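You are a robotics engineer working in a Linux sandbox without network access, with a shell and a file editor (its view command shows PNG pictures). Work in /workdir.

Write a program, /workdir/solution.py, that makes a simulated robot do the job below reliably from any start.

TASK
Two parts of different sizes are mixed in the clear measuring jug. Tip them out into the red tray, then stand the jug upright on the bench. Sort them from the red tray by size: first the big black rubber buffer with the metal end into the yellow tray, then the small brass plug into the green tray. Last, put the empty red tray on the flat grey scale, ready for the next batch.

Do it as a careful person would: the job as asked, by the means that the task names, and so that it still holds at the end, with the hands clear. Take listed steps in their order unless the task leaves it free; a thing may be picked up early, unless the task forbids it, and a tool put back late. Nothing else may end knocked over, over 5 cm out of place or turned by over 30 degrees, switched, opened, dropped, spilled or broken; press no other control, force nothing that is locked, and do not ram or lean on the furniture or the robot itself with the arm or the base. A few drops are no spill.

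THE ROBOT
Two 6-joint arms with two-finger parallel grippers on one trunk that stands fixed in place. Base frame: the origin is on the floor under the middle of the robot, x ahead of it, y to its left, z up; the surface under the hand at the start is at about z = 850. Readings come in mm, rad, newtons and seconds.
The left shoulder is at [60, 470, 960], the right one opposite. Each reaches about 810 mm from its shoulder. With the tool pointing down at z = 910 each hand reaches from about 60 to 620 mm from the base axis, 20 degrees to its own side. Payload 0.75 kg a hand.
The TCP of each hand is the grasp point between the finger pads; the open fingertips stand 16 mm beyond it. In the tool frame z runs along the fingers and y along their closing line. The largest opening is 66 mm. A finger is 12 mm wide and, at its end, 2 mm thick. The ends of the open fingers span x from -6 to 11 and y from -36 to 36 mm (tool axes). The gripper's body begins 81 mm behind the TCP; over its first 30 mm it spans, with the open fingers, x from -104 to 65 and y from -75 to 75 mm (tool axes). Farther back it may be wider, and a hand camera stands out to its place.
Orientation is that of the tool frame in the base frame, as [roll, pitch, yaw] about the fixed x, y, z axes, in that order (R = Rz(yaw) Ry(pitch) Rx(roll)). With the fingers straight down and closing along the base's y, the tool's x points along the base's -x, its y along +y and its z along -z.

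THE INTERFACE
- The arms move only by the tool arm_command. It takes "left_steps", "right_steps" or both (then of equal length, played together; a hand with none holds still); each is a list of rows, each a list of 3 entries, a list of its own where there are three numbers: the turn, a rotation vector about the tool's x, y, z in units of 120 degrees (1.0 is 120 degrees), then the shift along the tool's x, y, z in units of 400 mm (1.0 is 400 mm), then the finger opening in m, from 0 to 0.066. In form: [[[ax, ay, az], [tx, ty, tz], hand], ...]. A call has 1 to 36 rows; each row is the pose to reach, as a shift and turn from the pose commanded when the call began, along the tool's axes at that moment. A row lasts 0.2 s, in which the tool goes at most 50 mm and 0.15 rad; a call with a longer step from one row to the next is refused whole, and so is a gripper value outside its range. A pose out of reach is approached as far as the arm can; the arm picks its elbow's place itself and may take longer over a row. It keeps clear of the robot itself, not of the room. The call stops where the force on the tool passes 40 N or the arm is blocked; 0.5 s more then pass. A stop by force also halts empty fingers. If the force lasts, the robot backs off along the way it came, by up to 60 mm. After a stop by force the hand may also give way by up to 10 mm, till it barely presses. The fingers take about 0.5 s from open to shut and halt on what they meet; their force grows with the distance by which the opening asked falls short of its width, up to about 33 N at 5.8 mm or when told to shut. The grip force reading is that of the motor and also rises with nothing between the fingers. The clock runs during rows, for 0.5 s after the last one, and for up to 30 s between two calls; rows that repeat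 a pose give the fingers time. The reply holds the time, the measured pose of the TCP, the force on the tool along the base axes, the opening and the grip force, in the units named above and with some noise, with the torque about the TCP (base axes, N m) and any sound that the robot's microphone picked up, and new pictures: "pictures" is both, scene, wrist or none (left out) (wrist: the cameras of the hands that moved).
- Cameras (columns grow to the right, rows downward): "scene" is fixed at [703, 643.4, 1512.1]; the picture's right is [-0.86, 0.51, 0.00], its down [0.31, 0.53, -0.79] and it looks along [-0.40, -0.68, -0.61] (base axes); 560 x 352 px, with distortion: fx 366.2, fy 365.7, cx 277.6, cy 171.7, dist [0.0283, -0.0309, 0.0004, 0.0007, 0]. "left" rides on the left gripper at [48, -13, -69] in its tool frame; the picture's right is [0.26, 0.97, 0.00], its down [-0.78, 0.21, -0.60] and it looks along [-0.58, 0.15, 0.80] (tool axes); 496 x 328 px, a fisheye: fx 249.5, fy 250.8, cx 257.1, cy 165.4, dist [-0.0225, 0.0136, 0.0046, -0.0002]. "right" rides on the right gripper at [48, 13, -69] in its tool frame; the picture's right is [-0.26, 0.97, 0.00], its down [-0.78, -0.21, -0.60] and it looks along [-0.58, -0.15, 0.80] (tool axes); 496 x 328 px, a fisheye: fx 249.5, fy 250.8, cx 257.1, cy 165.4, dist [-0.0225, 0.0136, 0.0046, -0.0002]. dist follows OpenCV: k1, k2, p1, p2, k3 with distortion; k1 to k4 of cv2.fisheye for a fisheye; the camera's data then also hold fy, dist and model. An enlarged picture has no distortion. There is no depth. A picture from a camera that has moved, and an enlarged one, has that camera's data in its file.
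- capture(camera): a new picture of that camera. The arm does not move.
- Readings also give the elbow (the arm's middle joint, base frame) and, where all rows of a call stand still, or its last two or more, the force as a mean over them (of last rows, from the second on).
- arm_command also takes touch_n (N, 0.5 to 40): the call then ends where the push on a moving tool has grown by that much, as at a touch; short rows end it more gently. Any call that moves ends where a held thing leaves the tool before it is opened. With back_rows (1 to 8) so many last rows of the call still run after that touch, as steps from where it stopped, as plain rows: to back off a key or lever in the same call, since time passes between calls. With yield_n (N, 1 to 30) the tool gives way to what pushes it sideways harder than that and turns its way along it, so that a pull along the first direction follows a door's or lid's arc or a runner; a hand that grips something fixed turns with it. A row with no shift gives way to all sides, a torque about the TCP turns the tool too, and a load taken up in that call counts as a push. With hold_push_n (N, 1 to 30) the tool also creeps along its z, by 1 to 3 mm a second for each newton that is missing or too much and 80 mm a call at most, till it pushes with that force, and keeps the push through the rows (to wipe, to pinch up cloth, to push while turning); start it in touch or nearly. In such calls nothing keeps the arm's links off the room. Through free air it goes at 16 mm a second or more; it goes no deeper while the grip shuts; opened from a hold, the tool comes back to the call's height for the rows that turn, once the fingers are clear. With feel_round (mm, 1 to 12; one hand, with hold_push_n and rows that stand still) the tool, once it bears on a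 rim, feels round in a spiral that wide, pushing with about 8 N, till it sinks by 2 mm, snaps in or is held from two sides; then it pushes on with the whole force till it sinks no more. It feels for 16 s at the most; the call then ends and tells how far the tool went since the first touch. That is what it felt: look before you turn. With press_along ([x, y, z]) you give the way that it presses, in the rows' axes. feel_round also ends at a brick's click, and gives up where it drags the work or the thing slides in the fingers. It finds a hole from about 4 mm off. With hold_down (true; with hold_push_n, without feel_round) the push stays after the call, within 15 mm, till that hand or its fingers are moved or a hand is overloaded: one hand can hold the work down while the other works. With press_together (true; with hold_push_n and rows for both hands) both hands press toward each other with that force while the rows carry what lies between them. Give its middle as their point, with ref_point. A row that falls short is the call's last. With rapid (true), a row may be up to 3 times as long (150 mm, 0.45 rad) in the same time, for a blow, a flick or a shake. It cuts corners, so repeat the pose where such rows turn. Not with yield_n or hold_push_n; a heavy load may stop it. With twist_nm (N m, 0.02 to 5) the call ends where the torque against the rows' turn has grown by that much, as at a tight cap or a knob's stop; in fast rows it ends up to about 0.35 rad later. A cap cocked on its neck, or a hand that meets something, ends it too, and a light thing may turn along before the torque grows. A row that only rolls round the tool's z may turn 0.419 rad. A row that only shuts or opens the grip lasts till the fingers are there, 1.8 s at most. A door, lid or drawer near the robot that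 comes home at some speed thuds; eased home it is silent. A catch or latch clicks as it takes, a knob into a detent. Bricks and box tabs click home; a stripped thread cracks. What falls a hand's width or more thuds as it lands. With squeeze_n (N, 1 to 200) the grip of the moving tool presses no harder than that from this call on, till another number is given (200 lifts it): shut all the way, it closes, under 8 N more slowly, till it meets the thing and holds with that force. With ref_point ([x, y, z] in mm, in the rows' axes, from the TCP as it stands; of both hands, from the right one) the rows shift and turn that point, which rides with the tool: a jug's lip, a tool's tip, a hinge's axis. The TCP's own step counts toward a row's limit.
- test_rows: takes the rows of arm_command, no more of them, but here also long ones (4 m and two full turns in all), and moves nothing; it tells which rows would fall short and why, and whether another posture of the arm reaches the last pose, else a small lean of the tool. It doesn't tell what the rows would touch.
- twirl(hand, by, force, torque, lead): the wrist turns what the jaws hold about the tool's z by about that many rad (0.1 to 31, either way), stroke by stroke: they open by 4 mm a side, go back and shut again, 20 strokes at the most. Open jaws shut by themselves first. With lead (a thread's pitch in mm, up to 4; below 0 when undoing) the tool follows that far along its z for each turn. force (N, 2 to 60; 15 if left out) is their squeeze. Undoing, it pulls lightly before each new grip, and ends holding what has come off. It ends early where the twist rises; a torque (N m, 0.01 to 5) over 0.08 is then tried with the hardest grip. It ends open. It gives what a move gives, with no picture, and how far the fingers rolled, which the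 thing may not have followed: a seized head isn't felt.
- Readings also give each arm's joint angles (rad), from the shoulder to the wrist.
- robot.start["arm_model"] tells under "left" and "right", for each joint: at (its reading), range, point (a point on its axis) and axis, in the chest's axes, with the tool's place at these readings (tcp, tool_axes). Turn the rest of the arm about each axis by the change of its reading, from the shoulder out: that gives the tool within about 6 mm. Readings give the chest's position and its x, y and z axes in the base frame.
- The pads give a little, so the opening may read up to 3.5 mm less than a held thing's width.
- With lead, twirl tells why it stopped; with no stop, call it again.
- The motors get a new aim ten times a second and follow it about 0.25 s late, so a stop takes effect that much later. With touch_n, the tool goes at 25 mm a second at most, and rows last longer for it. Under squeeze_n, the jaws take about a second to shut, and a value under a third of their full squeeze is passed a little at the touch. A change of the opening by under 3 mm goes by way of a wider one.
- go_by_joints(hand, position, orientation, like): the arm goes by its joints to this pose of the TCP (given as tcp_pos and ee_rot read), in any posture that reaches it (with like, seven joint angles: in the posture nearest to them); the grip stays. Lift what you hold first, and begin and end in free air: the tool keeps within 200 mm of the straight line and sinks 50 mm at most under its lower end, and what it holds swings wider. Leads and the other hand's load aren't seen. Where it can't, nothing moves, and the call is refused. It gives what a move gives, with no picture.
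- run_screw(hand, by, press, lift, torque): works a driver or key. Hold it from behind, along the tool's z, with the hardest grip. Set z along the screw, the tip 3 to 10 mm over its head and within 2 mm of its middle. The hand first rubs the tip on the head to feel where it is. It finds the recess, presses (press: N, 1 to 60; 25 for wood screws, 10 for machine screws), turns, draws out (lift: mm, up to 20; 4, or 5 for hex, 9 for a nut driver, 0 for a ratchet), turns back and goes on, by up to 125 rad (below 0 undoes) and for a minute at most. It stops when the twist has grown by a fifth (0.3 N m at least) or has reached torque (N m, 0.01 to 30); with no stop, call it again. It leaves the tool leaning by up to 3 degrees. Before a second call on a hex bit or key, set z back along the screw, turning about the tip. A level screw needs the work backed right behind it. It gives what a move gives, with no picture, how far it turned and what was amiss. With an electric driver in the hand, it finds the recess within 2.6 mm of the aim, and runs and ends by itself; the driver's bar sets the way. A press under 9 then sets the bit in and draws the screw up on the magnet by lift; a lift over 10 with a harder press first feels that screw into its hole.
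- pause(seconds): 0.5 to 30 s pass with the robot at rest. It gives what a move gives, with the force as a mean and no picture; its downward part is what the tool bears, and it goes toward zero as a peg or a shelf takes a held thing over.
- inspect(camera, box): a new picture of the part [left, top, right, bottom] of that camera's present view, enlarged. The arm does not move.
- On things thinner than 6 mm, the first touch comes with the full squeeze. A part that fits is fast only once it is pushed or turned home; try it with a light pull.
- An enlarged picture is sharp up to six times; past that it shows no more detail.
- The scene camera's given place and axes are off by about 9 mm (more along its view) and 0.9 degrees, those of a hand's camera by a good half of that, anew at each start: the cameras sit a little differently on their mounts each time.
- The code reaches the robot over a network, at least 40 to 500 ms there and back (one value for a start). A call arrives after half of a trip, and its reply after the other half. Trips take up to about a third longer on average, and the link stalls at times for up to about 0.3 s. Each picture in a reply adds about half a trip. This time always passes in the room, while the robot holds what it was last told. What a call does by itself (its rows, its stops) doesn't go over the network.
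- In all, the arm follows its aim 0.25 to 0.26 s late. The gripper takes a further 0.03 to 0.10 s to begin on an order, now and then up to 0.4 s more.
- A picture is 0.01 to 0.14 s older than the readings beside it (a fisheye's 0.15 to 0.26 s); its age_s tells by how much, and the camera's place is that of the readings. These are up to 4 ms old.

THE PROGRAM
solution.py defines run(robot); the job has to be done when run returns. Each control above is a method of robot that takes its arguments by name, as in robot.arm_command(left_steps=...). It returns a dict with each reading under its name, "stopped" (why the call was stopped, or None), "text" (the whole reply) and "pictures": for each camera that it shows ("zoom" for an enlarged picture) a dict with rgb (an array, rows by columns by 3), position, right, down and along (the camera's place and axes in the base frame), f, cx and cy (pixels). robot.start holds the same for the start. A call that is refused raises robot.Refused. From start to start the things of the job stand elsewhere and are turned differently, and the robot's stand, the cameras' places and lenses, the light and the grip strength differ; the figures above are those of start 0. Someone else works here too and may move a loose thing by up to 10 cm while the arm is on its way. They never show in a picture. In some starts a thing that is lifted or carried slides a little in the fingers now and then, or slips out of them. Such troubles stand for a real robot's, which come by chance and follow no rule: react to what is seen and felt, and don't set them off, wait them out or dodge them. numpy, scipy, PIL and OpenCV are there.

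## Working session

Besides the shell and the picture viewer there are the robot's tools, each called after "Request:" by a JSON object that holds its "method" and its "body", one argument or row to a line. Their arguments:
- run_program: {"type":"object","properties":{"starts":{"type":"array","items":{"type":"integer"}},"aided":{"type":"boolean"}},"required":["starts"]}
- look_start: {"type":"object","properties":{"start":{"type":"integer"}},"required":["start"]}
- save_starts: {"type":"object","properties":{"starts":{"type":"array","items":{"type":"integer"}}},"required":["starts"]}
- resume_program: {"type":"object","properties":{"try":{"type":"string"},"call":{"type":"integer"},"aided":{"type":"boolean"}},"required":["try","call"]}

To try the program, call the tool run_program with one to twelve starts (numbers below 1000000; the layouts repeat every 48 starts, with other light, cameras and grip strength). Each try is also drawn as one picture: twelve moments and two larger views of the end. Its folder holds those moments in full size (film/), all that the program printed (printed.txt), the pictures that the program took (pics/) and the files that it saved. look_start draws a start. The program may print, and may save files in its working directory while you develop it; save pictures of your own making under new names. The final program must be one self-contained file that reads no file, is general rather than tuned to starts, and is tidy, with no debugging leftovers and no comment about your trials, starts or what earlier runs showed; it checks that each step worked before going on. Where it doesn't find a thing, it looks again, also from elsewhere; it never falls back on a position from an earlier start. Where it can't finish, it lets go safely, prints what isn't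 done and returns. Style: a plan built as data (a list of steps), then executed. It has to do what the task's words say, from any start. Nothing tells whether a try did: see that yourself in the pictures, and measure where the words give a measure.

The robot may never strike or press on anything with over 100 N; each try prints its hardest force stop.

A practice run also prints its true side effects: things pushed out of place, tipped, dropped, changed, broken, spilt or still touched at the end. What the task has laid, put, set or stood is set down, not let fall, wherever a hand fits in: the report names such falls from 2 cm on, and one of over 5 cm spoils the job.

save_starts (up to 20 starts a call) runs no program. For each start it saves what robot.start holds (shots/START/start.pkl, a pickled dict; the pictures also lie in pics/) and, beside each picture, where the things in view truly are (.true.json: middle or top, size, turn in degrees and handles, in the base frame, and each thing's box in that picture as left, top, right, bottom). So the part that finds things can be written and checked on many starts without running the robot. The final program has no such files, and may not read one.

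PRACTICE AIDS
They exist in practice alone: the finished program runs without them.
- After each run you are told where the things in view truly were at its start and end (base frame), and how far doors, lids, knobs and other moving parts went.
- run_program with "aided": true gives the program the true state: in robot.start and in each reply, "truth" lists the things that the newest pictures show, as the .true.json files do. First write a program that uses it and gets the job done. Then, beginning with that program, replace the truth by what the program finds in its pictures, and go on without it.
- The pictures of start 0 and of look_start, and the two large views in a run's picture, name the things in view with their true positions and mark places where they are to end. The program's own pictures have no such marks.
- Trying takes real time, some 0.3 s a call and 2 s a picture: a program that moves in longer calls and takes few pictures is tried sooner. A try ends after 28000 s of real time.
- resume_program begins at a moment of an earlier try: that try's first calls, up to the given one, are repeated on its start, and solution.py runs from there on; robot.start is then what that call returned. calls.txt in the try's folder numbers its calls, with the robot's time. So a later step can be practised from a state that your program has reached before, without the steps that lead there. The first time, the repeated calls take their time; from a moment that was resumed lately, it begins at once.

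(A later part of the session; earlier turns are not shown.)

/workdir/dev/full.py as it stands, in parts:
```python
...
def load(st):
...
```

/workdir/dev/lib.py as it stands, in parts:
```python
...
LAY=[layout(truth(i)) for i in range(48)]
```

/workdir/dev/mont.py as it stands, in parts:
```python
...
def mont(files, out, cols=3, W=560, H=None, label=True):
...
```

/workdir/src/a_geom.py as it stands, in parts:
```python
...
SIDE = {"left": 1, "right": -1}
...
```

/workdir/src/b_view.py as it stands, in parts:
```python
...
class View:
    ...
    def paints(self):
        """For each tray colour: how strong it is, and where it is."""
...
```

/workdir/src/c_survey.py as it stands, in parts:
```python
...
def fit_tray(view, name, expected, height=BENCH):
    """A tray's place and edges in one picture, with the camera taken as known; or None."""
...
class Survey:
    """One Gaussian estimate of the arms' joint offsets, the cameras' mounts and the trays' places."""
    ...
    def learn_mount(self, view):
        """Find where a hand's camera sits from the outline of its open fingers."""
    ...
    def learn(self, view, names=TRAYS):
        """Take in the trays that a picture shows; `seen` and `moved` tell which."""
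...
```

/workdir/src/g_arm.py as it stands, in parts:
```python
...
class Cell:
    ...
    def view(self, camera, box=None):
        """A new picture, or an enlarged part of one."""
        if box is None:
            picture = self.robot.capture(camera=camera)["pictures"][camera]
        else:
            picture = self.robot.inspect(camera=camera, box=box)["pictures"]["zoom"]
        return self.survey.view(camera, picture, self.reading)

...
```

```bash
cd /workdir; cat src/c_survey.py src/g_arm.py
```

```text
# ---------------------------------------------------------------- trays and calibration

TRAY_HALF, TRAY_HEIGHT, TRAY_WALL = np.array([85.0, 60.0]), 35.0, 3.0
TRAY_FLOOR = BENCH + 3.0
TRAY_CORNERS = np.array([(x, y, z) for x in (-85, 85) for y in (-60, 60) for z in (0, TRAY_HEIGHT)])
WORK_CORNER, WORK_SIZE = np.array([80.0, -520.0]), np.array([760.0, 1080.0])


def tray_outline(eye):
    """A tray's outline from an eye in its own frame: points, directions, normals, and which are feet."""
    rows = []
    for axis, side in itertools.product((0, 1), (1, -1)):
        outward, along = side * np.eye(3)[axis], np.eye(3)[1 - axis]
        ahead = eye @ outward - TRAY_HALF[axis]
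        radius, z, inset = (3.0, 3.0, 0.8) if ahead > 0 else (1.5, 32.5, -0.15)
        bulge = radius * unit(np.array([eye[2] - z, -ahead]))
        edge = outward * (TRAY_HALF[axis] - inset - radius + bulge[0]) + UP * (z + bulge[1])
        half = TRAY_HALF[1 - axis] - 12
        rows += [[edge + s * along, along, outward, [ahead > 0] * 3] for s in np.arange(-half, half + 1, 8)]
    points, along, outward, foot = np.array(rows, float).transpose(1, 0, 2)
    return points, along, outward, foot[:, 0] > 0


def tray_edges(view, name, place, height, reach):
    """Outline points of a tray (own frame) with the pixels, normals and weights found for them."""
    pose = standing(place, height)
    points, along, outward, foot = tray_outline(carry(inv(pose), view.pose[:3, 3]))
    pixels, normals = view.outline(carry(pose, points), along @ pose[:3, :3].T, outward @ pose[:3, :3].T)
    density = view.focal / norm(pose[:3, 3] - view.pose[:3, 3])
    strength, region = view.paints[name]
    found, pixels = view.snap(strength, pixels, normals, max(reach * density, 2), 3, region)
    weights = np.where(foot, 0.5, 1.0) / np.hypot(0.25, 0.3 * density)
    return points[found], pixels[found], normals[found], weights[found]


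def edge_misfit(view, edges, pose, camera=None):
    points, pixels, normals, weights = edges
    return ((view.project(carry(pose, points), camera) - pixels) * normals).sum(1) * weights


def spot_tray(view, name, expected, height):
    """The place (x, y, yaw) where a picture shows a tray; None if too little of it is seen."""
    cell, level = 4.0, height + TRAY_HEIGHT / 2
    shape = tuple((WORK_SIZE / cell).astype(int))
    painted = view.plan(view.paints[name][1] * view.clear, WORK_CORNER, shape, cell, level)
    if painted.sum() * cell ** 2 < 5000:
        return None
    bare = view.plan(view.clear, WORK_CORNER, shape, cell, level) - painted
    grid = np.stack(np.mgrid[:shape[0], :shape[1]], axis=-1) * cell + WORK_CORNER
    middle = np.average(grid.reshape(-1, 2), axis=0, weights=painted.ravel()) if expected is None else expected[:2]
    sight = np.r_[middle, level] - view.pose[:3, 3]
    smear = np.clip(sight[:2] / abs(sight[2]), -2, 2) * TRAY_HEIGHT / 2
    distance = 0 if expected is None else norm(grid - expected[:2], axis=2)
    best = (-np.inf, None, 0)
    for yaw in (0 if expected is None else expected[2]) + rad(np.arange(-90, 90, 5)):
        corners = (TRAY_CORNERS @ turn_z(yaw).T)[:, :2]
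        inner = np.zeros((81, 81), np.float32)
        fill_hull(inner, np.vstack([corners + smear, corners - smear])[:, ::-1] / cell + 40)
        rim = cv2.dilate(inner, np.ones((11, 11), np.uint8)) - inner
        covered = cv2.filter2D(painted, -1, inner - 1.5 * rim, borderType=cv2.BORDER_CONSTANT)
        score = (covered - 0.6 * cv2.filter2D(bare, -1, inner, borderType=cv2.BORDER_CONSTANT)) / inner.sum()
        if expected is not None:
            score -= 0.0005 * distance + 0.03 * abs(yaw - expected[2]) + (distance > 220)
        at = np.unravel_index(score.argmax(), shape)
        if score[at] > best[0]:
            best = (score[at], np.r_[grid[at], yaw], covered[at] / inner.sum())
    return best[1] if best[0] > 0.2 and best[2] > 0.3 else None


def fit_tray(view, name, expected, height=BENCH):
    """A tray's place and edges in one picture, with the camera taken as known; or None."""
    place = spot_tray(view, name, expected, height)
    if place is None:
        return None
    for reach in (14, 8, 6):
        edges = tray_edges(view, name, place, height, reach)
        if len(edges[0]) < 16:
            return None
        for _ in range(3):
            misfit, slope = jacobian(lambda p: edge_misfit(view, edges, standing(p, height)), place, (0.1, 0.1, 1e-3))
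            weighted = slope.T / (1 + (misfit / reach) ** 2)
            place = place - np.linalg.solve(weighted @ slope + np.diag([0.1, 0.1, 300]), weighted @ misfit)
    return place, edges


class Survey:
    """One Gaussian estimate of the arms' joint offsets, the cameras' mounts and the trays' places."""

    SLOTS = {"left": slice(0, 12), "right": slice(12, 24), "scene": slice(24, 30),
             "red": slice(30, 33), "green": slice(33, 36), "yellow": slice(36, 39), "jitter": slice(39, 45)}
    ARM_DOUBT = [3, 3, 6, 0.006, 0.006, 0.008, 0.025, 0.025, 0.03, 0.05, 0.05, 0.05]
    SCENE_DOUBT = [5, 5, 10, 0.01, 0.01, 0.01]
    TRAY_DOUBT = [100, 100, 1]
    JITTER_DOUBT = [0.5, 0.5, 0.8, 0.002, 0.002, 0.002]
    TRAYS = ("red", "green", "yellow")

    def __init__(self, start):
        self.doubt = np.r_[self.ARM_DOUBT * 2, self.SCENE_DOUBT, self.TRAY_DOUBT * 3, self.JITTER_DOUBT]
        self.state, self.spread = np.zeros(len(self.doubt)), np.diag(self.doubt ** 2)
        self.given_mounts = {hand: inv(read_pose(start, hand)) @ camera_pose(start["pictures"][hand]) for hand in SIDE}
        self.known, self.seen, self.moved = set(), set(), set()
        self.heights = dict.fromkeys(self.TRAYS, BENCH)

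    def offsets(self, hand):
        return self.state[self.SLOTS[hand]][6:]

    def mounts(self):
        return {hand: self.given_mounts[hand] @ nudge(self.state[self.SLOTS[hand]]) for hand in SIDE}

    def tray(self, name):
        return standing(self.state[self.SLOTS[name]], self.heights[name])

    def camera(self, view, state):
        own, pose = state[self.SLOTS[view.camera]], view.given
        if view.camera in SIDE:
            q = view.arms[view.camera]
            pose = forward(view.camera, q + own[6:]) @ inv(forward(view.camera, q)) @ pose
        return pose @ nudge(own) @ nudge(state[self.SLOTS["jitter"]])

    def view(self, camera, picture, reading):
        view = View(camera, picture, reading, self.mounts())
        view.pose = self.camera(view, self.state)
        return view

    def freed(self, state, spread, name, value):
        """Copies of an estimate in which all that was known of one slot is given up."""
        state, spread, slot = state.copy(), spread.copy(), self.SLOTS[name]
        spread[slot, :] = spread[:, slot] = 0
        spread[slot, slot] = np.diag(self.doubt[slot] ** 2)
        state[slot] = value
        return state, spread

    def loosen(self, name, by):
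        """Allow for a tray having been nudged by about so many mm."""
        slot = self.SLOTS[name]
        self.spread[slot, slot] += np.diag([by, by, by / 80]) ** 2

    def solve(self, misfit, names, prior, spread, scales, begin=None):
        """Robust update from a misfit that depends on the named slots: state, spread and cost."""
        active = np.concatenate([np.arange(len(prior))[self.SLOTS[name]] for name in names])
        state, firmness = (prior if begin is None else begin).copy(), inv(spread)

        def of_active(values):
            trial = state.copy()
            trial[active] = values
            return misfit(trial)

        for scale in scales:
            value, slope = jacobian(of_active, state[active], self.doubt[active] * 1e-3)
            weighted = 0.15 * slope.T / (1 + (value / scale) ** 2)
            total, pull = firmness.copy(), firmness @ (state - prior)
            total[np.ix_(active, active)] += weighted @ slope
            pull[active] += weighted @ value
            state = state - np.linalg.solve(total, pull)
        cost = 0.6 * np.log1p((misfit(state) / 2) ** 2).sum() + (state - prior) @ firmness @ (state - prior)
        return state, inv(total), cost

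    def learn_mount(self, view):
        """Find where a hand's camera sits from the outline of its open fingers."""
        hand, slot = view.camera, self.SLOTS[view.camera]
        shape, density = finger_outline(view.gaps[hand]), view.focal / 100

        def contrast(shift):
            pixels, normals = view.outline(*shape, self.given_mounts[hand] @ frame(position=shift))
            outer, inner = (sample(view.brightness, pixels + s * density * normals) for s in (1, -1))
            return np.nansum(np.clip(outer - inner, -1, 0.7))

        state = self.state.copy()
        across, along = np.arange(-12, 13, 2), np.arange(-24, 25, 4)
        state[slot][:3] = max(itertools.product(across, across, along), key=contrast)
        for reach in (3, 1.5, 1):
            pixels, normals = view.outline(*shape, self.given_mounts[hand] @ nudge(state[slot]))
            found, pixels = view.snap(-view.brightness, pixels, normals, reach * density, 0.08)
            edges = shape[0][found], pixels[found], normals[found], 10 / density

            def misfit(trial):
                return edge_misfit(view, edges, np.eye(4), self.given_mounts[hand] @ nudge(trial[slot]))

            state, spread, _ = self.solve(misfit, [hand], self.state, self.spread, (4 * reach, 2 * reach), state)
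        if (abs(misfit(state)) < 3).sum() < 0.6 * len(found):
            return False
        self.state, self.spread = state, spread
        self.known.add(hand)
        return True

    def learn(self, view, names=TRAYS):
        """Take in the trays that a picture shows; `seen` and `moved` tell which."""
        fits = {name: fit_tray(view, name, self.state[self.SLOTS[name]] if name in self.known else None,
                               self.heights[name]) for name in names}
        fits = {name: fit for name, fit in fits.items() if fit is not None}
        edges = {name: fit[1] for name, fit in fits.items()}
        self.seen, self.moved = set(fits), set()
        if not fits:
            return view

        def misfit(trial):
            camera = self.camera(view, trial)
            return np.concatenate([edge_misfit(view, found, standing(trial[self.SLOTS[name]], self.heights[name]), camera)
                                   for name, found in edges.items()])

        active, outcomes = [view.camera, "jitter", *fits], []
        familiar = [name for name in fits if name in self.known]
        for count in range(len(familiar) + 1):
            for moved in itertools.combinations(familiar, count):
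                prior = self.state, self.spread
                for name in set(moved) | (set(fits) - self.known):
                    prior = self.freed(*prior, name, fits[name][0])
                state, _, cost = self.solve(misfit, active, *prior, (200, 30, 6, 2))
                outcomes.append((cost + 30 * count, state, prior, moved))
            if min(outcome[0] for outcome in outcomes) < 30 * (count + 1):
                break
        _, state, prior, moved = min(outcomes, key=lambda outcome: outcome[0])
        for reach in (4, 2):
            view.pose = self.camera(view, state)
            edges = {name: tray_edges(view, name, state[self.SLOTS[name]], self.heights[name], reach) for name in fits}
            state, spread, _ = self.solve(misfit, active, *prior, (3, 2), state)
        view.pose = self.camera(view, state)
        self.state, self.spread = self.freed(state, spread, "jitter", 0)
        self.known |= set(fits)
        self.moved = set(moved)
        return view


# ---------------------------------------------------------------- moving and looking

OPEN = 66.0


def lag(hand, q, way):
    """How far friction and weight keep each joint from its command after it moved the given way."""
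    tool, elbow, wrist = skeleton(hand, q)
    radii = [norm((point - shoulder(hand))[:2]) for point in (elbow, wrist, carry(tool, (0, 0, -110)))]
    load = np.dot(radii, (0.0069, 0.0029, 0.0088))
    rising = np.array([-0.0015, -0.002, -0.008, -0.003, -0.003, -0.004])
    falling = np.array([0.0015, 0.0043 * load, 0.004, 0.003, 0.003, 0.004])
    return (rising + falling) / 2 + way * (rising - falling) / 2


class Arm:
    """Moves one hand through true poses, allowing for joint offsets, friction and sag."""

    def __init__(self, cell, hand):
        self.cell, self.hand, self.gap = cell, hand, OPEN
        self.command = read_pose(cell.reading, hand)
        self.wanted = read_joints(cell.reading, hand)
        self.way, self.bias = np.zeros(6), np.zeros(6)

    @property
    def offsets(self):
        return self.cell.survey.offsets(self.hand)

    @property
    def pose(self):
        """Where the tool is."""
        return forward(self.hand, read_joints(self.cell.reading, self.hand) + self.offsets)

    @property
    def aim(self):
        """Where the tool was last sent."""
        return forward(self.hand, self.wanted + self.offsets)

    @property
    def opening(self):
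        return self.cell.reading[self.hand + "_finger_gap"]

    def joints(self, pose):
        q = inverse(self.hand, pose)
        if q is None:
            raise Trouble(f"a pose is out of the {self.hand} arm's reach")
        return q - self.offsets

    def play(self, path, gaps=None, adapt=True, **options):
        """Run through joint readings, a row each. Returns why it stopped early, or None."""
        steps, last, way, command = [], self.wanted, self.way, self.command
        for q, gap in zip(path, [self.gap] * len(path) if gaps is None else gaps):
            way = np.where(abs(q - last) > 4e-4, np.sign(q - last), way)
            target = forward(self.hand, q - lag(self.hand, q, way) - self.bias)
            steps += [(pose, gap, q, way) for pose in between(command, target, 48, 0.145)]
            last, command = q, target
        while steps:
            chunk, steps = steps[:36], steps[36:]
            changes = [inv(self.command) @ step[0] for step in chunk]
            rows = [[(turn_vector(change[:3, :3]) / rad(120)).tolist(), (change[:3, 3] / 400).tolist(),
                     float(np.clip(step[1], 0, OPEN)) / 1000] for change, step in zip(changes, chunk)]
            self.cell.reading = self.cell.robot.arm_command(**{self.hand + "_steps": rows}, **options)
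            self.command, self.gap, self.wanted, self.way = chunk[-1]
            reached = read_joints(self.cell.reading, self.hand)
            if self.cell.reading["stopped"]:
                _, self.gap, _, self.way = min(chunk, key=lambda step: abs(step[2] - reached).sum())
                self.wanted = reached
                self.command = forward(self.hand, reached - lag(self.hand, reached, self.way) - self.bias)
                return self.cell.reading["stopped"]
        if adapt:
            self.bias = np.clip(self.bias + reached - self.wanted, -0.05, 0.05)
        return None

    def follow(self, poses, rest=1, **options):
        path = [self.joints(pose) for pose in poses]
        return self.play(path + path[-1:] * rest, **options)

    def line(self, pose, step=25, swing=0.1, **options):
        """Go straight to a pose, by so many mm and rad a row."""
        return self.follow(between(self.aim, pose, step, swing), **options)

    def swing(self, pose, **options):
        """Go to a pose by turning each joint evenly."""
        goal = self.joints(pose)
        for count in itertools.count(1):
            path = list(np.linspace(self.wanted, goal, count + 1))
            poses = [forward(self.hand, q) for q in path]
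            if all(len(between(a, b, 36, 0.13)) == 1 for a, b in zip(poses, poses[1:])):
                return self.play(path[1:] + [goal], **options)

    def grip(self, gap, rows=1, **options):
        """Set the fingers, gradually over so many rows."""
        gaps = list(np.linspace(self.opening, gap, rows + 1)[1:]) + [gap] * 2
        return self.play([self.wanted] * len(gaps), gaps, adapt=False, **options)


class Cell:
    """The robot, its newest readings and what its pictures have shown."""

    def __init__(self, robot):
        self.robot, self.reading = robot, robot.start
        self.survey = Survey(robot.start)
        self.arms = {hand: Arm(self, hand) for hand in SIDE}

    def view(self, camera, box=None):
        """A new picture, or an enlarged part of one."""
        if box is None:
            picture = self.robot.capture(camera=camera)["pictures"][camera]
        else:
            picture = self.robot.inspect(camera=camera, box=box)["pictures"]["zoom"]
        return self.survey.view(camera, picture, self.reading)

    def look(self, camera, box=None):
        return self.survey.learn(self.view(camera, box))
```

```bash
cd /workdir; cat dev/hook.py dev/lib.py dev/mk.sh dev/x3.py dev/t1.py
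```

```text
# ---- dev hook
import pickle as _pk, time as _time, traceback as _tb
LOG=[]; NOTES=[]
def note(*a):
    NOTES.append(f"[{len(LOG)-1}] "+' '.join(np.array2string(x,precision=1,suppress_small=True,max_line_width=200) if isinstance(x,np.ndarray) else (f'{x:.2f}' if isinstance(x,(float,np.floating)) else str(x)) for x in a))
class Spy:
    def __init__(s,r): s._r=r; s.start=r.start; s.Refused=r.Refused; s.truth=r.start.get('truth'); LOG.append(('start',{},r.start))
    def __getattr__(s,n):
        f=getattr(s._r,n)
        def g(**kw):
            r=f(**kw); LOG.append((n,kw,r))
            if r.get('truth'): s.truth=r['truth']
            if r.get('stopped'): note('STOPPED',r['stopped'])
            if 'sound' in r['text'] or 'heard' in r['text']: note('SOUND',[l for l in r['text'].split('\n') if 'sound' in l or 'heard' in l])
            return r
        return g
def layout(tr):
    T=[(t['centre'][0],t['centre'][1],np.radians(t['yaw'])) for t in tr if t['name']=='parts tray']; d={}
    if len(T)==3:
        red=min(T,key=lambda t:t[0]+0.5*t[1]); T.remove(red); T.sort(key=lambda t:t[1])
        d=dict(red=red,green=T[0],yellow=T[1])
    for t in tr:
        if t['name']=='measuring jug': a=np.radians(t['yaw']+180); d['jug']=(t['centre'][0]+14.5*np.cos(a),t['centre'][1]+14.5*np.sin(a),a)
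        if t['name']=='flat scale pan': d['pan']=(t['top'][0],t['top'][1],np.radians(t['yaw']))
    return {k:np.array(v) for k,v in d.items()}
_play=Arm.play; JL=[]
def _p(self,path,*a,**kw):
    b=self.bias.copy(); w0=self.wanted.copy(); r=_play(self,path,*a,**kw)
    JL.append(dict(h=self.hand,call=len(LOG)-1,w0=w0,wanted=self.wanted.copy(),way=self.way.copy(),bias=b,q=read_joints(self.cell.reading,self.hand),stop=r,err=self.pose[:3,3]-self.aim[:3,3],cmd=self.command.copy(),state=self.cell.survey.state.copy()))
    return r
Arm.play=_p
_run=run
def run(robot):
    t0=_time.process_time()
    try: _run(Spy(robot))
    except Exception: note(_tb.format_exc()); print('CRASH')
    note('cpu',_time.process_time()-t0)
    _pk.dump((LOG,JL),open('log.pkl','wb')); open('notes.txt','w').write('\n'.join(NOTES)+'\n')
import glob,pickle,json,time,sys
for f in sorted(glob.glob('/workdir/src/[a-y]_*.py')): exec(compile(open(f).read(),f,'exec'))
from mont import mont
np.set_printoptions(precision=2,suppress=True,linewidth=170)
def shot(i): return pickle.load(open(f'/workdir/shots/{i}/start.pkl','rb'))
def truth(i):
    th={}
    for c in ['scene','left','right']:
        for t in json.load(open(f'/workdir/shots/{i}/pics/000_{c}.true.json'))['things']:
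            th[(t['name'],tuple(t.get('centre',t.get('top'))))]=t
    return list(th.values())
def layout(tr):
    T=[(t['centre'][0],t['centre'][1],np.radians(t['yaw'])) for t in tr if t['name']=='parts tray']; d={}
    if len(T)==3:
        red=min(T,key=lambda t:t[0]+0.5*t[1]); T.remove(red); T.sort(key=lambda t:t[1])
        d=dict(red=red,green=T[0],yellow=T[1])
    for t in tr:
        if t['name']=='measuring jug': a=np.radians(t['yaw']+180); d['jug']=(t['centre'][0]+14.5*np.cos(a),t['centre'][1]+14.5*np.sin(a),a)
        if t['name']=='flat scale pan': d['pan']=(t['top'][0],t['top'][1],np.radians(t['yaw']))
    return {k:np.array(v) for k,v in d.items()}
LAY=[layout(truth(i)) for i in range(48)]
#!/bin/sh
cd /workdir; cat src/[a-y]_*.py "$@" dev/hook.py > solution.py; python -c "import ast;ast.parse(open('/workdir/solution.py').read())"; date
JUG_SHAPE=np.vstack([ring(47.5,0),ring(60,145),[[73,0,145]]])
GRIP=frame(leaning(-np.pi/2,rad(60),np.pi),(-95,0,90))@frame(position=-PAD+[0,0,3])
def pour_pose(red,psi,phi,th,back=25,z=893):
    Rm=turn_z(psi)@turn_y(th)@turn_z(phi); lip=Rm@turn_z(-phi)@[66,0,145]
    low=(JUG_SHAPE@Rm.T)[:,2].min()
    return frame(Rm,np.array([red[0]-lip[0]-back*np.cos(psi),red[1]-lip[1]-back*np.sin(psi),z-low]))
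def tell(robot,*names):
    for t in robot.truth:
        if t['name'] in names: note('   truth',t['name'],t['centre'],'yaw',t['yaw'],'tilt',t['tilt'],t['foot_top_z'])
def run(robot):
    cell=Cell(robot); S=cell.survey; s=robot.start; L=cell.arms['left']; R=cell.arms['right']
    for h in SIDE: S.learn_mount(S.view(h,s['pictures'][h],s))
    for c in ('scene','left','right'): S.learn(S.view(c,s['pictures'][c],s))
    tr=layout(s['truth'])
    def off(): 
        d=np.mean([S.state[S.SLOTS[n]][:2]-tr[n][:2] for n in S.TRAYS],0); note('frame offset',d,S.seen,S.moved,np.degrees(L.offsets)); return np.r_[d,0]
    R.swing(frame(leaning(0.3,0.2),[260,-420,1120]))
    L.swing(frame(leaning(-1.0,0.0,0.0),[330,60,1100])); cell.look('left'); off()
    J=standing(tr['jug']+off()); G=J@GRIP
    L.swing(shifted(G,[-40,-40,170])); cell.look('left'); off()
    pre=G@frame(position=(0,0,-70))
    L.line(pre); cell.look('left'); J=standing(tr['jug']+off()); G=J@GRIP
    cell.view('left',[110,0,390,260])
    L.grip(40); L.line(G@frame(position=(0,0,-30)),12); L.line(G,8); note('err',L.pose[:3,3]-G[:3,3])
    cell.view('left'); L.grip(0,3); note('gap',L.opening,cell.reading['left_grip_force']); cell.view('left'); tell(robot,'measuring jug')
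    held=inv(J)@L.pose
    L.line(shifted(L.aim,[0,0,50]),10); cell.view('left'); tell(robot,'measuring jug'); note('err',L.pose[:3,3]-L.aim[:3,3],(L.pose@inv(held))[:3,3],L.opening)
    red=place_of(S.tray('red'))
    psi=max(rad(np.arange(55,121,5)),key=lambda p:min(ease('left',pour_pose(red,p,0,th)@held) for th in rad([80,100,120,140])))
    note('psi',np.degrees(psi))
    def zoom():
        v=S.view('scene',s['pictures']['scene'],cell.reading); cell.view('scene',box_around(v,carry(S.tray('red'),TRAY_CORNERS*[1.2,1.5,5])))
        tell(robot,'measuring jug','rubber buffer','brass plug'); note('err',L.pose[:3,3]-L.aim[:3,3],L.opening)
    L.line(pour_pose(red,psi,0,rad(75))@held,20,0.08); zoom()
    for a,b in ((75,95),(95,110),(110,120),(120,130),(130,140)):
        L.follow([pour_pose(red,psi,0,rad(t))@held for t in np.arange(a+2,b+.1,1.5)]); note('tilt',b); zoom()
    L.follow([pour_pose(red,psi,0,rad(t),z=905)@held for t in np.arange(135,74,-5)])
    L.line(shifted(J,[0,0,50])@held,20,0.1); cell.look('left'); tell(robot,'measuring jug')
    L.line(shifted(J,[0,0,15])@held,8); L.line(shifted(J,[0,0,-1])@held,4,adapt=False); L.grip(40,3)
    L.line(L.aim@frame(position=(0,0,-70)),12); L.line(shifted(L.aim,[0,0,150])); L.grip(66)
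    hd=np.arctan2(red[1]-470,red[0]-60)
    for ro,d in ((0,0),(1.2,0),(-1.2,0)):
        T=frame(leaning(hd,0.3,ro),[red[0]-25*np.cos(hd),red[1]-25*np.sin(hd),1010])
        L.swing(shifted(T,[0,0,40])); L.line(T); v=cell.look('left'); cell.view('left',box_around(v,carry(S.tray('red'),TRAY_CORNERS))); off()
    tell(robot,'measuring jug','rubber buffer','brass plug')
from lib import *
g,m=pickle.load(open('fing.pkl','rb'))
for i in range(48):
    s=shot(i); S=Survey(s); t0=time.time(); o=''
    for h in SIDE:
        ok=S.learn_mount(S.view(h,s['pictures'][h],s)); e=norm((S.mounts()[h]@inv(S.given_mounts[h]))[:3,3]*0+S.state[S.SLOTS[h]][:3]-m[(100+i,h)][:3]); o+=f' {h[0]}{int(ok)}:{e:.1f}'
    for c in ('scene','left','right'):
        S.learn(S.view(c,s['pictures'][c],s)); o+=f" {c[0]}:{''.join(sorted(n[0] for n in S.seen))}/{''.join(n[0] for n in S.moved)}"
    E=np.array([S.state[S.SLOTS[n]]-LAY[i][n] for n in S.TRAYS]); E[:,2]=np.degrees(wrap(E[:,2],np.pi))
    print(i,o,E.round(0).astype(int).tolist(),'%.1fs'%(time.time()-t0))
```

```bash
cd /workdir; cat runs/007_start15/notes.txt | cut -c1-170 | head -60; ls runs/007_start15 runs/007_start15/pics | head -80; cat dev/mont.py
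```

```text
[3] frame offset [7.4 2.8] {'red', 'yellow', 'green'} set() [-0.1 -0.1 -0.5 -0.5 -0.2 -2.9]
[3] frame offset [7.4 2.8] {'red', 'yellow', 'green'} set() [-0.1 -0.1 -0.5 -0.5 -0.2 -2.9]
[5] frame offset [7.8 2.5] {'red', 'yellow', 'green'} set() [-0.3 -0.6  0.7 -0.2 -1.  -3. ]
[7] frame offset [18.   0.9] {'red', 'yellow', 'green'} {'green'} [-0.2 -0.7  0.7 -0.1 -1.  -2.8]
[11] err [-0.7 -1.6  0.1]
[13] gap 7.70 23.20
[14]    truth measuring jug [378.0, 232.0, 922.0] yaw -92.00 tilt 0 [850.0, 995.0]
[16]    truth measuring jug [374.0, 233.0, 954.0] yaw -90.00 tilt 6 [872.0, 1036.0]
[16] err [ 0.   1.5 -9.3] [374.6 253.6 890.1] 7.00
[16] psi 85.00
[18]    truth measuring jug [381.0, -122.0, 974.0] yaw -103.00 tilt 75 [869.0, 1078.0]
[18]    truth rubber buffer [404.0, -157.0, 937.0] yaw -22.00 tilt 81 [907.0, 968.0]
[18]    truth brass plug [380.0, -159.0, 914.0] yaw -37.00 tilt 81 [893.0, 934.0]
[18] err [1.8 1.1 1.3] 6.30
[19] tilt 95
[20]    truth measuring jug [379.0, -102.0, 978.0] yaw 102.00 tilt 95 [884.0, 1072.0]
[20]    truth rubber buffer [390.0, -106.0, 932.0] yaw 63.00 tilt 140 [896.0, 967.0]
[20]    truth brass plug [374.0, -151.0, 932.0] yaw 61.00 tilt 108 [910.0, 954.0]
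[20] err [-2.2 -4.3 -8.9] 6.30
[21] tilt 110
[22]    truth measuring jug [383.0, -76.0, 1008.0] yaw 90.00 tilt 111 [899.0, 1117.0]
[22]    truth rubber buffer [429.0, 39.0, 881.0] yaw 101.00 tilt 70 [849.0, 913.0]
[22]    truth brass plug [371.0, 30.0, 867.0] yaw 125.00 tilt 95 [846.0, 889.0]
[22] err [-0.5  1.   8.8] 6.30
[23] tilt 120
[24]    truth measuring jug [386.0, -56.0, 1004.0] yaw 89.00 tilt 120 [890.0, 1118.0]
[24]    truth rubber buffer [429.0, 39.0, 881.0] yaw 101.00 tilt 70 [849.0, 913.0]
[24]    truth brass plug [371.0, 30.0, 867.0] yaw 125.00 tilt 95 [846.0, 889.0]
[24] err [-0.1 -0.3  0.5] 6.30
[25] tilt 130
[26]    truth measuring jug [387.0, -37.0, 1010.0] yaw 88.00 tilt 130 [894.0, 1126.0]
[26]    truth rubber buffer [429.0, 39.0, 881.0] yaw 101.00 tilt 70 [849.0, 913.0]
[26]    truth brass plug [371.0, 30.0, 867.0] yaw 125.00 tilt 95 [846.0, 889.0]
[26] err [-1.   0.9  4.4] 6.40
[27] tilt 140
[28]    truth measuring jug [390.0, -18.0, 1006.0] yaw 87.00 tilt 141 [892.0, 1120.0]
[28]    truth rubber buffer [429.0, 39.0, 881.0] yaw 101.00 tilt 70 [849.0, 913.0]
[28]    truth brass plug [371.0, 30.0, 867.0] yaw 125.00 tilt 95 [846.0, 889.0]
[28] err [0.7 0.7 2.3] 6.40
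[31]    truth measuring jug [371.0, 227.0, 966.0] yaw -90.00 tilt 7 [882.0, 1051.0]
[41] frame offset [5.1 1.2] {'yellow', 'green'} {'green'} [-0.1 -0.7  0.7 -0.1 -0.9 -2.6]
[45] frame offset [4.3 1.4] {'green'} set() [-0.  -0.7  0.7 -0.1 -0.8 -2.5]
[49] frame offset [4.6 2.1] {'yellow', 'green'} set() [-0.1 -0.6  0.6 -0.1 -0.8 -2.6]
[49]    truth measuring jug [404.0, 226.0, 925.0] yaw -98.00 tilt 66 [825.0, 1024.0]
[49]    truth rubber buffer [409.0, 310.0, 885.0] yaw 107.00 tilt 34 [851.0, 920.0]
[49]    truth brass plug [361.0, 310.0, 867.0] yaw 99.00 tilt 95 [846.0, 889.0]
[49] cpu 16.63
runs/007_start15:
calls.txt
film
film.png
log.pkl
notes.txt
pics
printed.txt
solution.py

runs/007_start15/pics:
000_left.json
000_left.png
000_right.json
000_right.png
000_scene.json
000_scene.png
004_left.json
004_left.png
007_left.json
007_left.png
009_left.json
009_left.png
010_zoom.json
010_zoom.png
015_left.json
015_left.png
018_left.json
018_left.png
020_left.json
020_left.png
023_zoom.json
023_zoom.png
025_zoom.json
025_zoom.png
028_zoom.json
028_zoom.png
030_zoom.json
030_zoom.png
032_zoom.json
032_zoom.png
035_zoom.json
035_zoom.png
039_left.json
039_left.png
051_left.json
051_left.png
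052_zoom.json
052_zoom.png
056_left.json
056_left.png
057_zoom.json
057_zoom.png
061_left.json
061_left.png
062_zoom.json
062_zoom.png
import sys, cv2, numpy as np
def mont(files, out, cols=3, W=560, H=None, label=True):
    ims=[]
    for f in files:
        im=cv2.imread(f) if isinstance(f,str) else f
        im=cv2.resize(im,(W,int(im.shape[0]*W/im.shape[1])),interpolation=cv2.INTER_AREA if im.shape[1]>W else cv2.INTER_CUBIC)
        if label and isinstance(f,str): cv2.putText(im,f.split('/')[-1][:-4],(3,14),0,0.5,(0,255,255),1)
        ims.append(im)
    rows=[]
    for i in range(0,len(ims),cols):
        r=ims[i:i+cols]; h=max(x.shape[0] for x in r)
        r=[np.pad(x,((0,h-x.shape[0]),(0,0),(0,0))) for x in r]
        while len(r)<cols: r.append(np.zeros_like(r[0]))
        rows.append(np.hstack(r))
    cv2.imwrite(out,np.vstack(rows))
if __name__=='__main__':
    mont(sys.argv[4:],sys.argv[1],int(sys.argv[2]),int(sys.argv[3]))
```

View /workdir/start0/pics/000_scene.png

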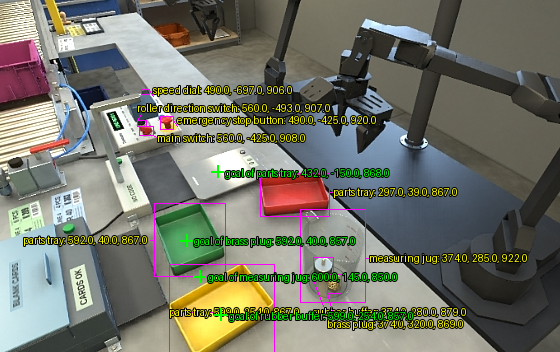

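```bash
cd /workdir/dev; cat > t3.py <<'E'
from lib import *
LOG,JL=pickle.load(open('../runs/007_start15/log.pkl','rb'))
s=LOG[0][2]; S=Survey(s)
for h in SIDE: S.learn_mount(S.view(h,s['pictures'][h],s))
for c in ('scene','left','right'): S.learn(S.view(c,s['pictures'][c],s))
ims=[]
rd=s
for i,(m,kw,r) in enumerate(LOG[:10]):
    if 'left_tcp_pos' in r: rd=r
    if m=='capture':
        v=S.view('left',r['pictures']['left'],rd)
        im=cv2.resize(v.rgb[...,::-1].copy(),None,fx=2,fy=2)
        for n in S.TRAYS:
            f=fit_tray(v,n,S.state[S.SLOTS[n]]); print(i,n,None if f is None else (f[0],len(f[1][0])),S.state[S.SLOTS[n]],LAY[15][n])
            if f:
                for p in f[1][1]: cv2.circle(im,tuple((p*2+.5).astype(int)),2,(255,0,255),-1)
        S.learn(v); print(S.moved)
        ims.append(im); ims.append(cv2.resize((np.dstack([v.paints[n][1] for n in ('yellow','green','red')])*255).astype(np.uint8),None,fx=2,fy=2))
mont(ims[2:],'m.png',2,800)
E
python t3.py
```

```text
3 red (array([393.19,  -8.27,  -1.5 ]), 64) [393.01  -9.53  -1.5 ] [387.   -9.   -1.5]
3 green (array([560.1 , -33.11,  -0.01]), 30) [557.15 -34.02  -0.01] [551.   -33.    -0.02]
3 yellow (array([562.11, 157.71,   1.48]), 55) [563.25 156.71   1.48] [555.   155.     1.48]
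set()
5 red (array([400.4 , -10.36,  -1.49]), 38) [393.87  -6.31  -1.5 ] [387.   -9.   -1.5]
5 green (array([573.4 , -36.51,  -0.01]), 51) [557.98 -30.94  -0.01] [551.   -33.    -0.02]
5 yellow (array([572.  , 157.78,   1.49]), 63) [563.46 158.78   1.48] [555.   155.     1.48]
set()
7 red (array([392.64,  -8.04,  -1.51]), 42) [394.39  -6.82  -1.5 ] [387.   -9.   -1.5]
7 green (array([592.53, -35.11,  -0.02]), 35) [558.97 -31.1   -0.01] [551.   -33.    -0.02]
7 yellow (array([571.44, 156.  ,   1.46]), 27) [563.18 158.4    1.49] [555.   155.     1.48]
{'green'}
```

View /workdir/dev/m.png

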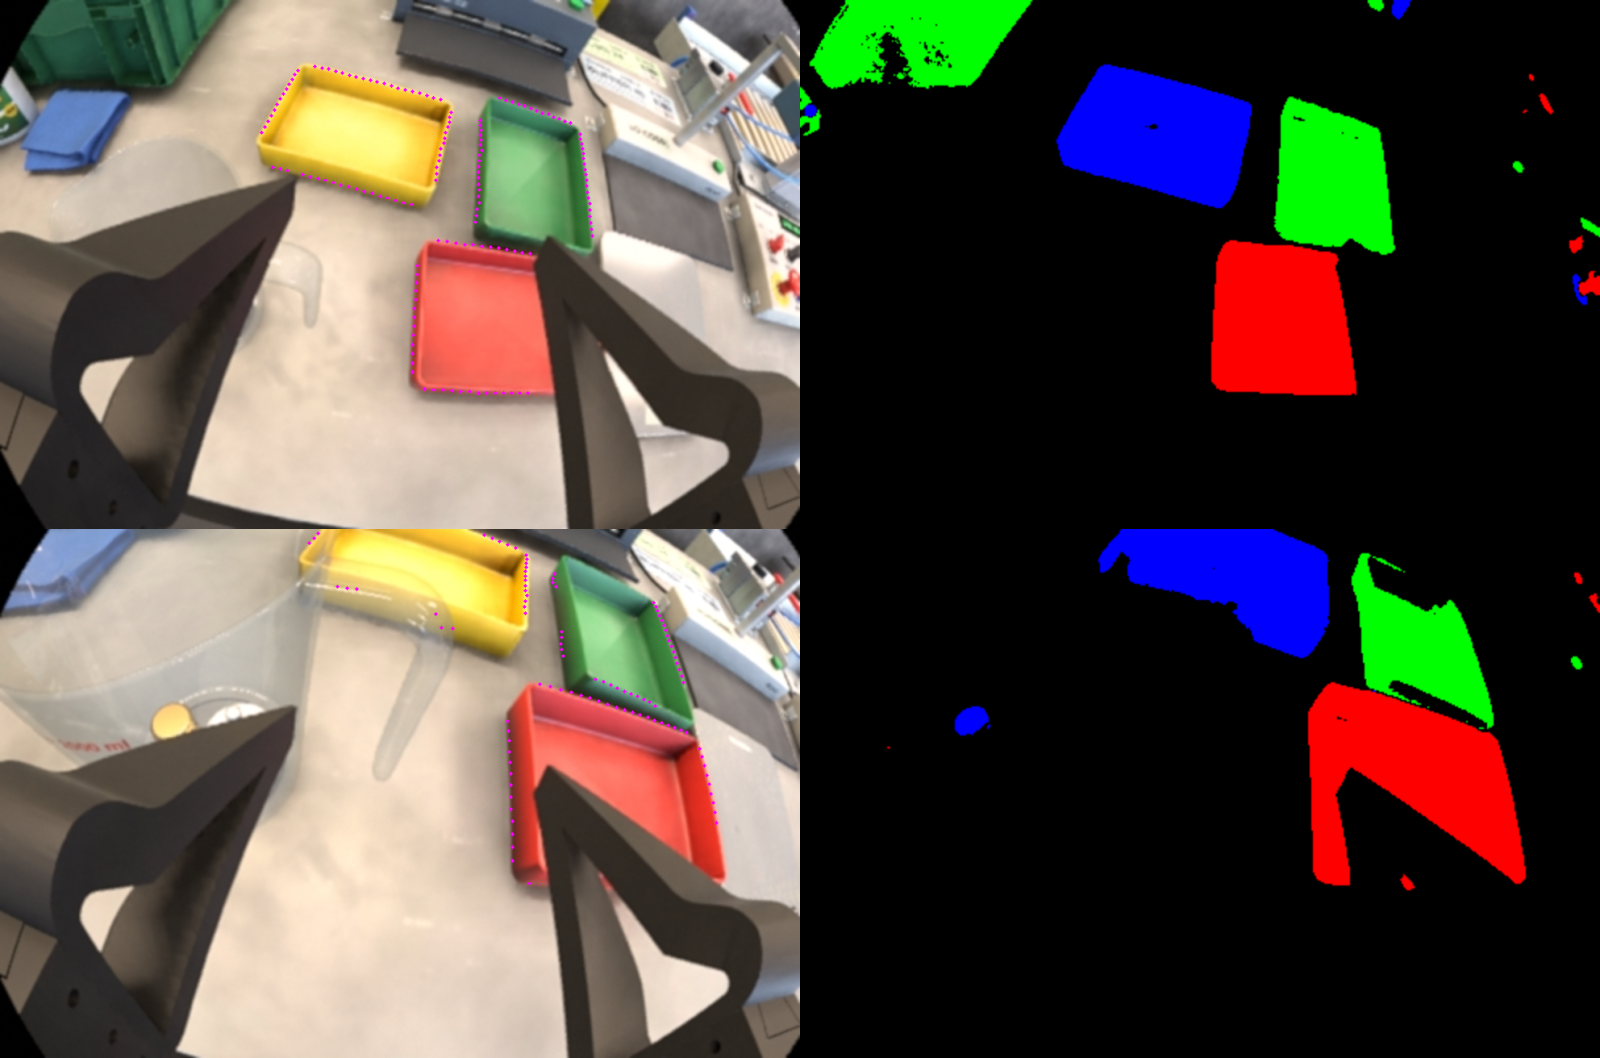

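```bash
cd /workdir/dev; cat > t4.py <<'E'
from lib import *
ims=[]
for k in (3,15):
    V,tr=pickle.load(open(f'cal{k}.pkl','rb'))
    for v in V:
        if v['tag']=='jug': ims.append(v['pic']['rgb'][...,::-1].copy()); print(k,v['C'][:3,3],v['pic']['rgb'].shape,round(v['pic']['f']))
mont(ims[:8],'m.png',4,400)
E
python t4.py
```

```text
3 [ 285.17  160.17 1201.42] (496, 496, 3) 321
3 [ 283.    118.89 1152.18] (496, 496, 3) 321
3 [ 224.2   115.93 1132.38] (496, 496, 3) 321
3 [ 303.14   20.47 1131.1 ] (496, 496, 3) 321
3 [ 389.83   64.31 1137.76] (496, 496, 3) 321
3 [ 214.41  112.25 1083.29] (496, 496, 3) 321
3 [ 214.35  117.01 1060.92] (496, 496, 3) 321
15 [ 326.32  209.8  1216.41] (496, 496, 3) 321
15 [ 322.63  167.56 1168.18] (496, 496, 3) 321
15 [ 264.5   161.74 1137.29] (496, 496, 3) 321
15 [ 343.34   69.59 1143.91] (496, 496, 3) 321
15 [ 430.17  115.28 1151.42] (496, 496, 3) 321
15 [ 254.76  162.51 1096.63] (496, 496, 3) 321
15 [ 253.42  168.26 1072.3 ] (496, 496, 3) 321
```

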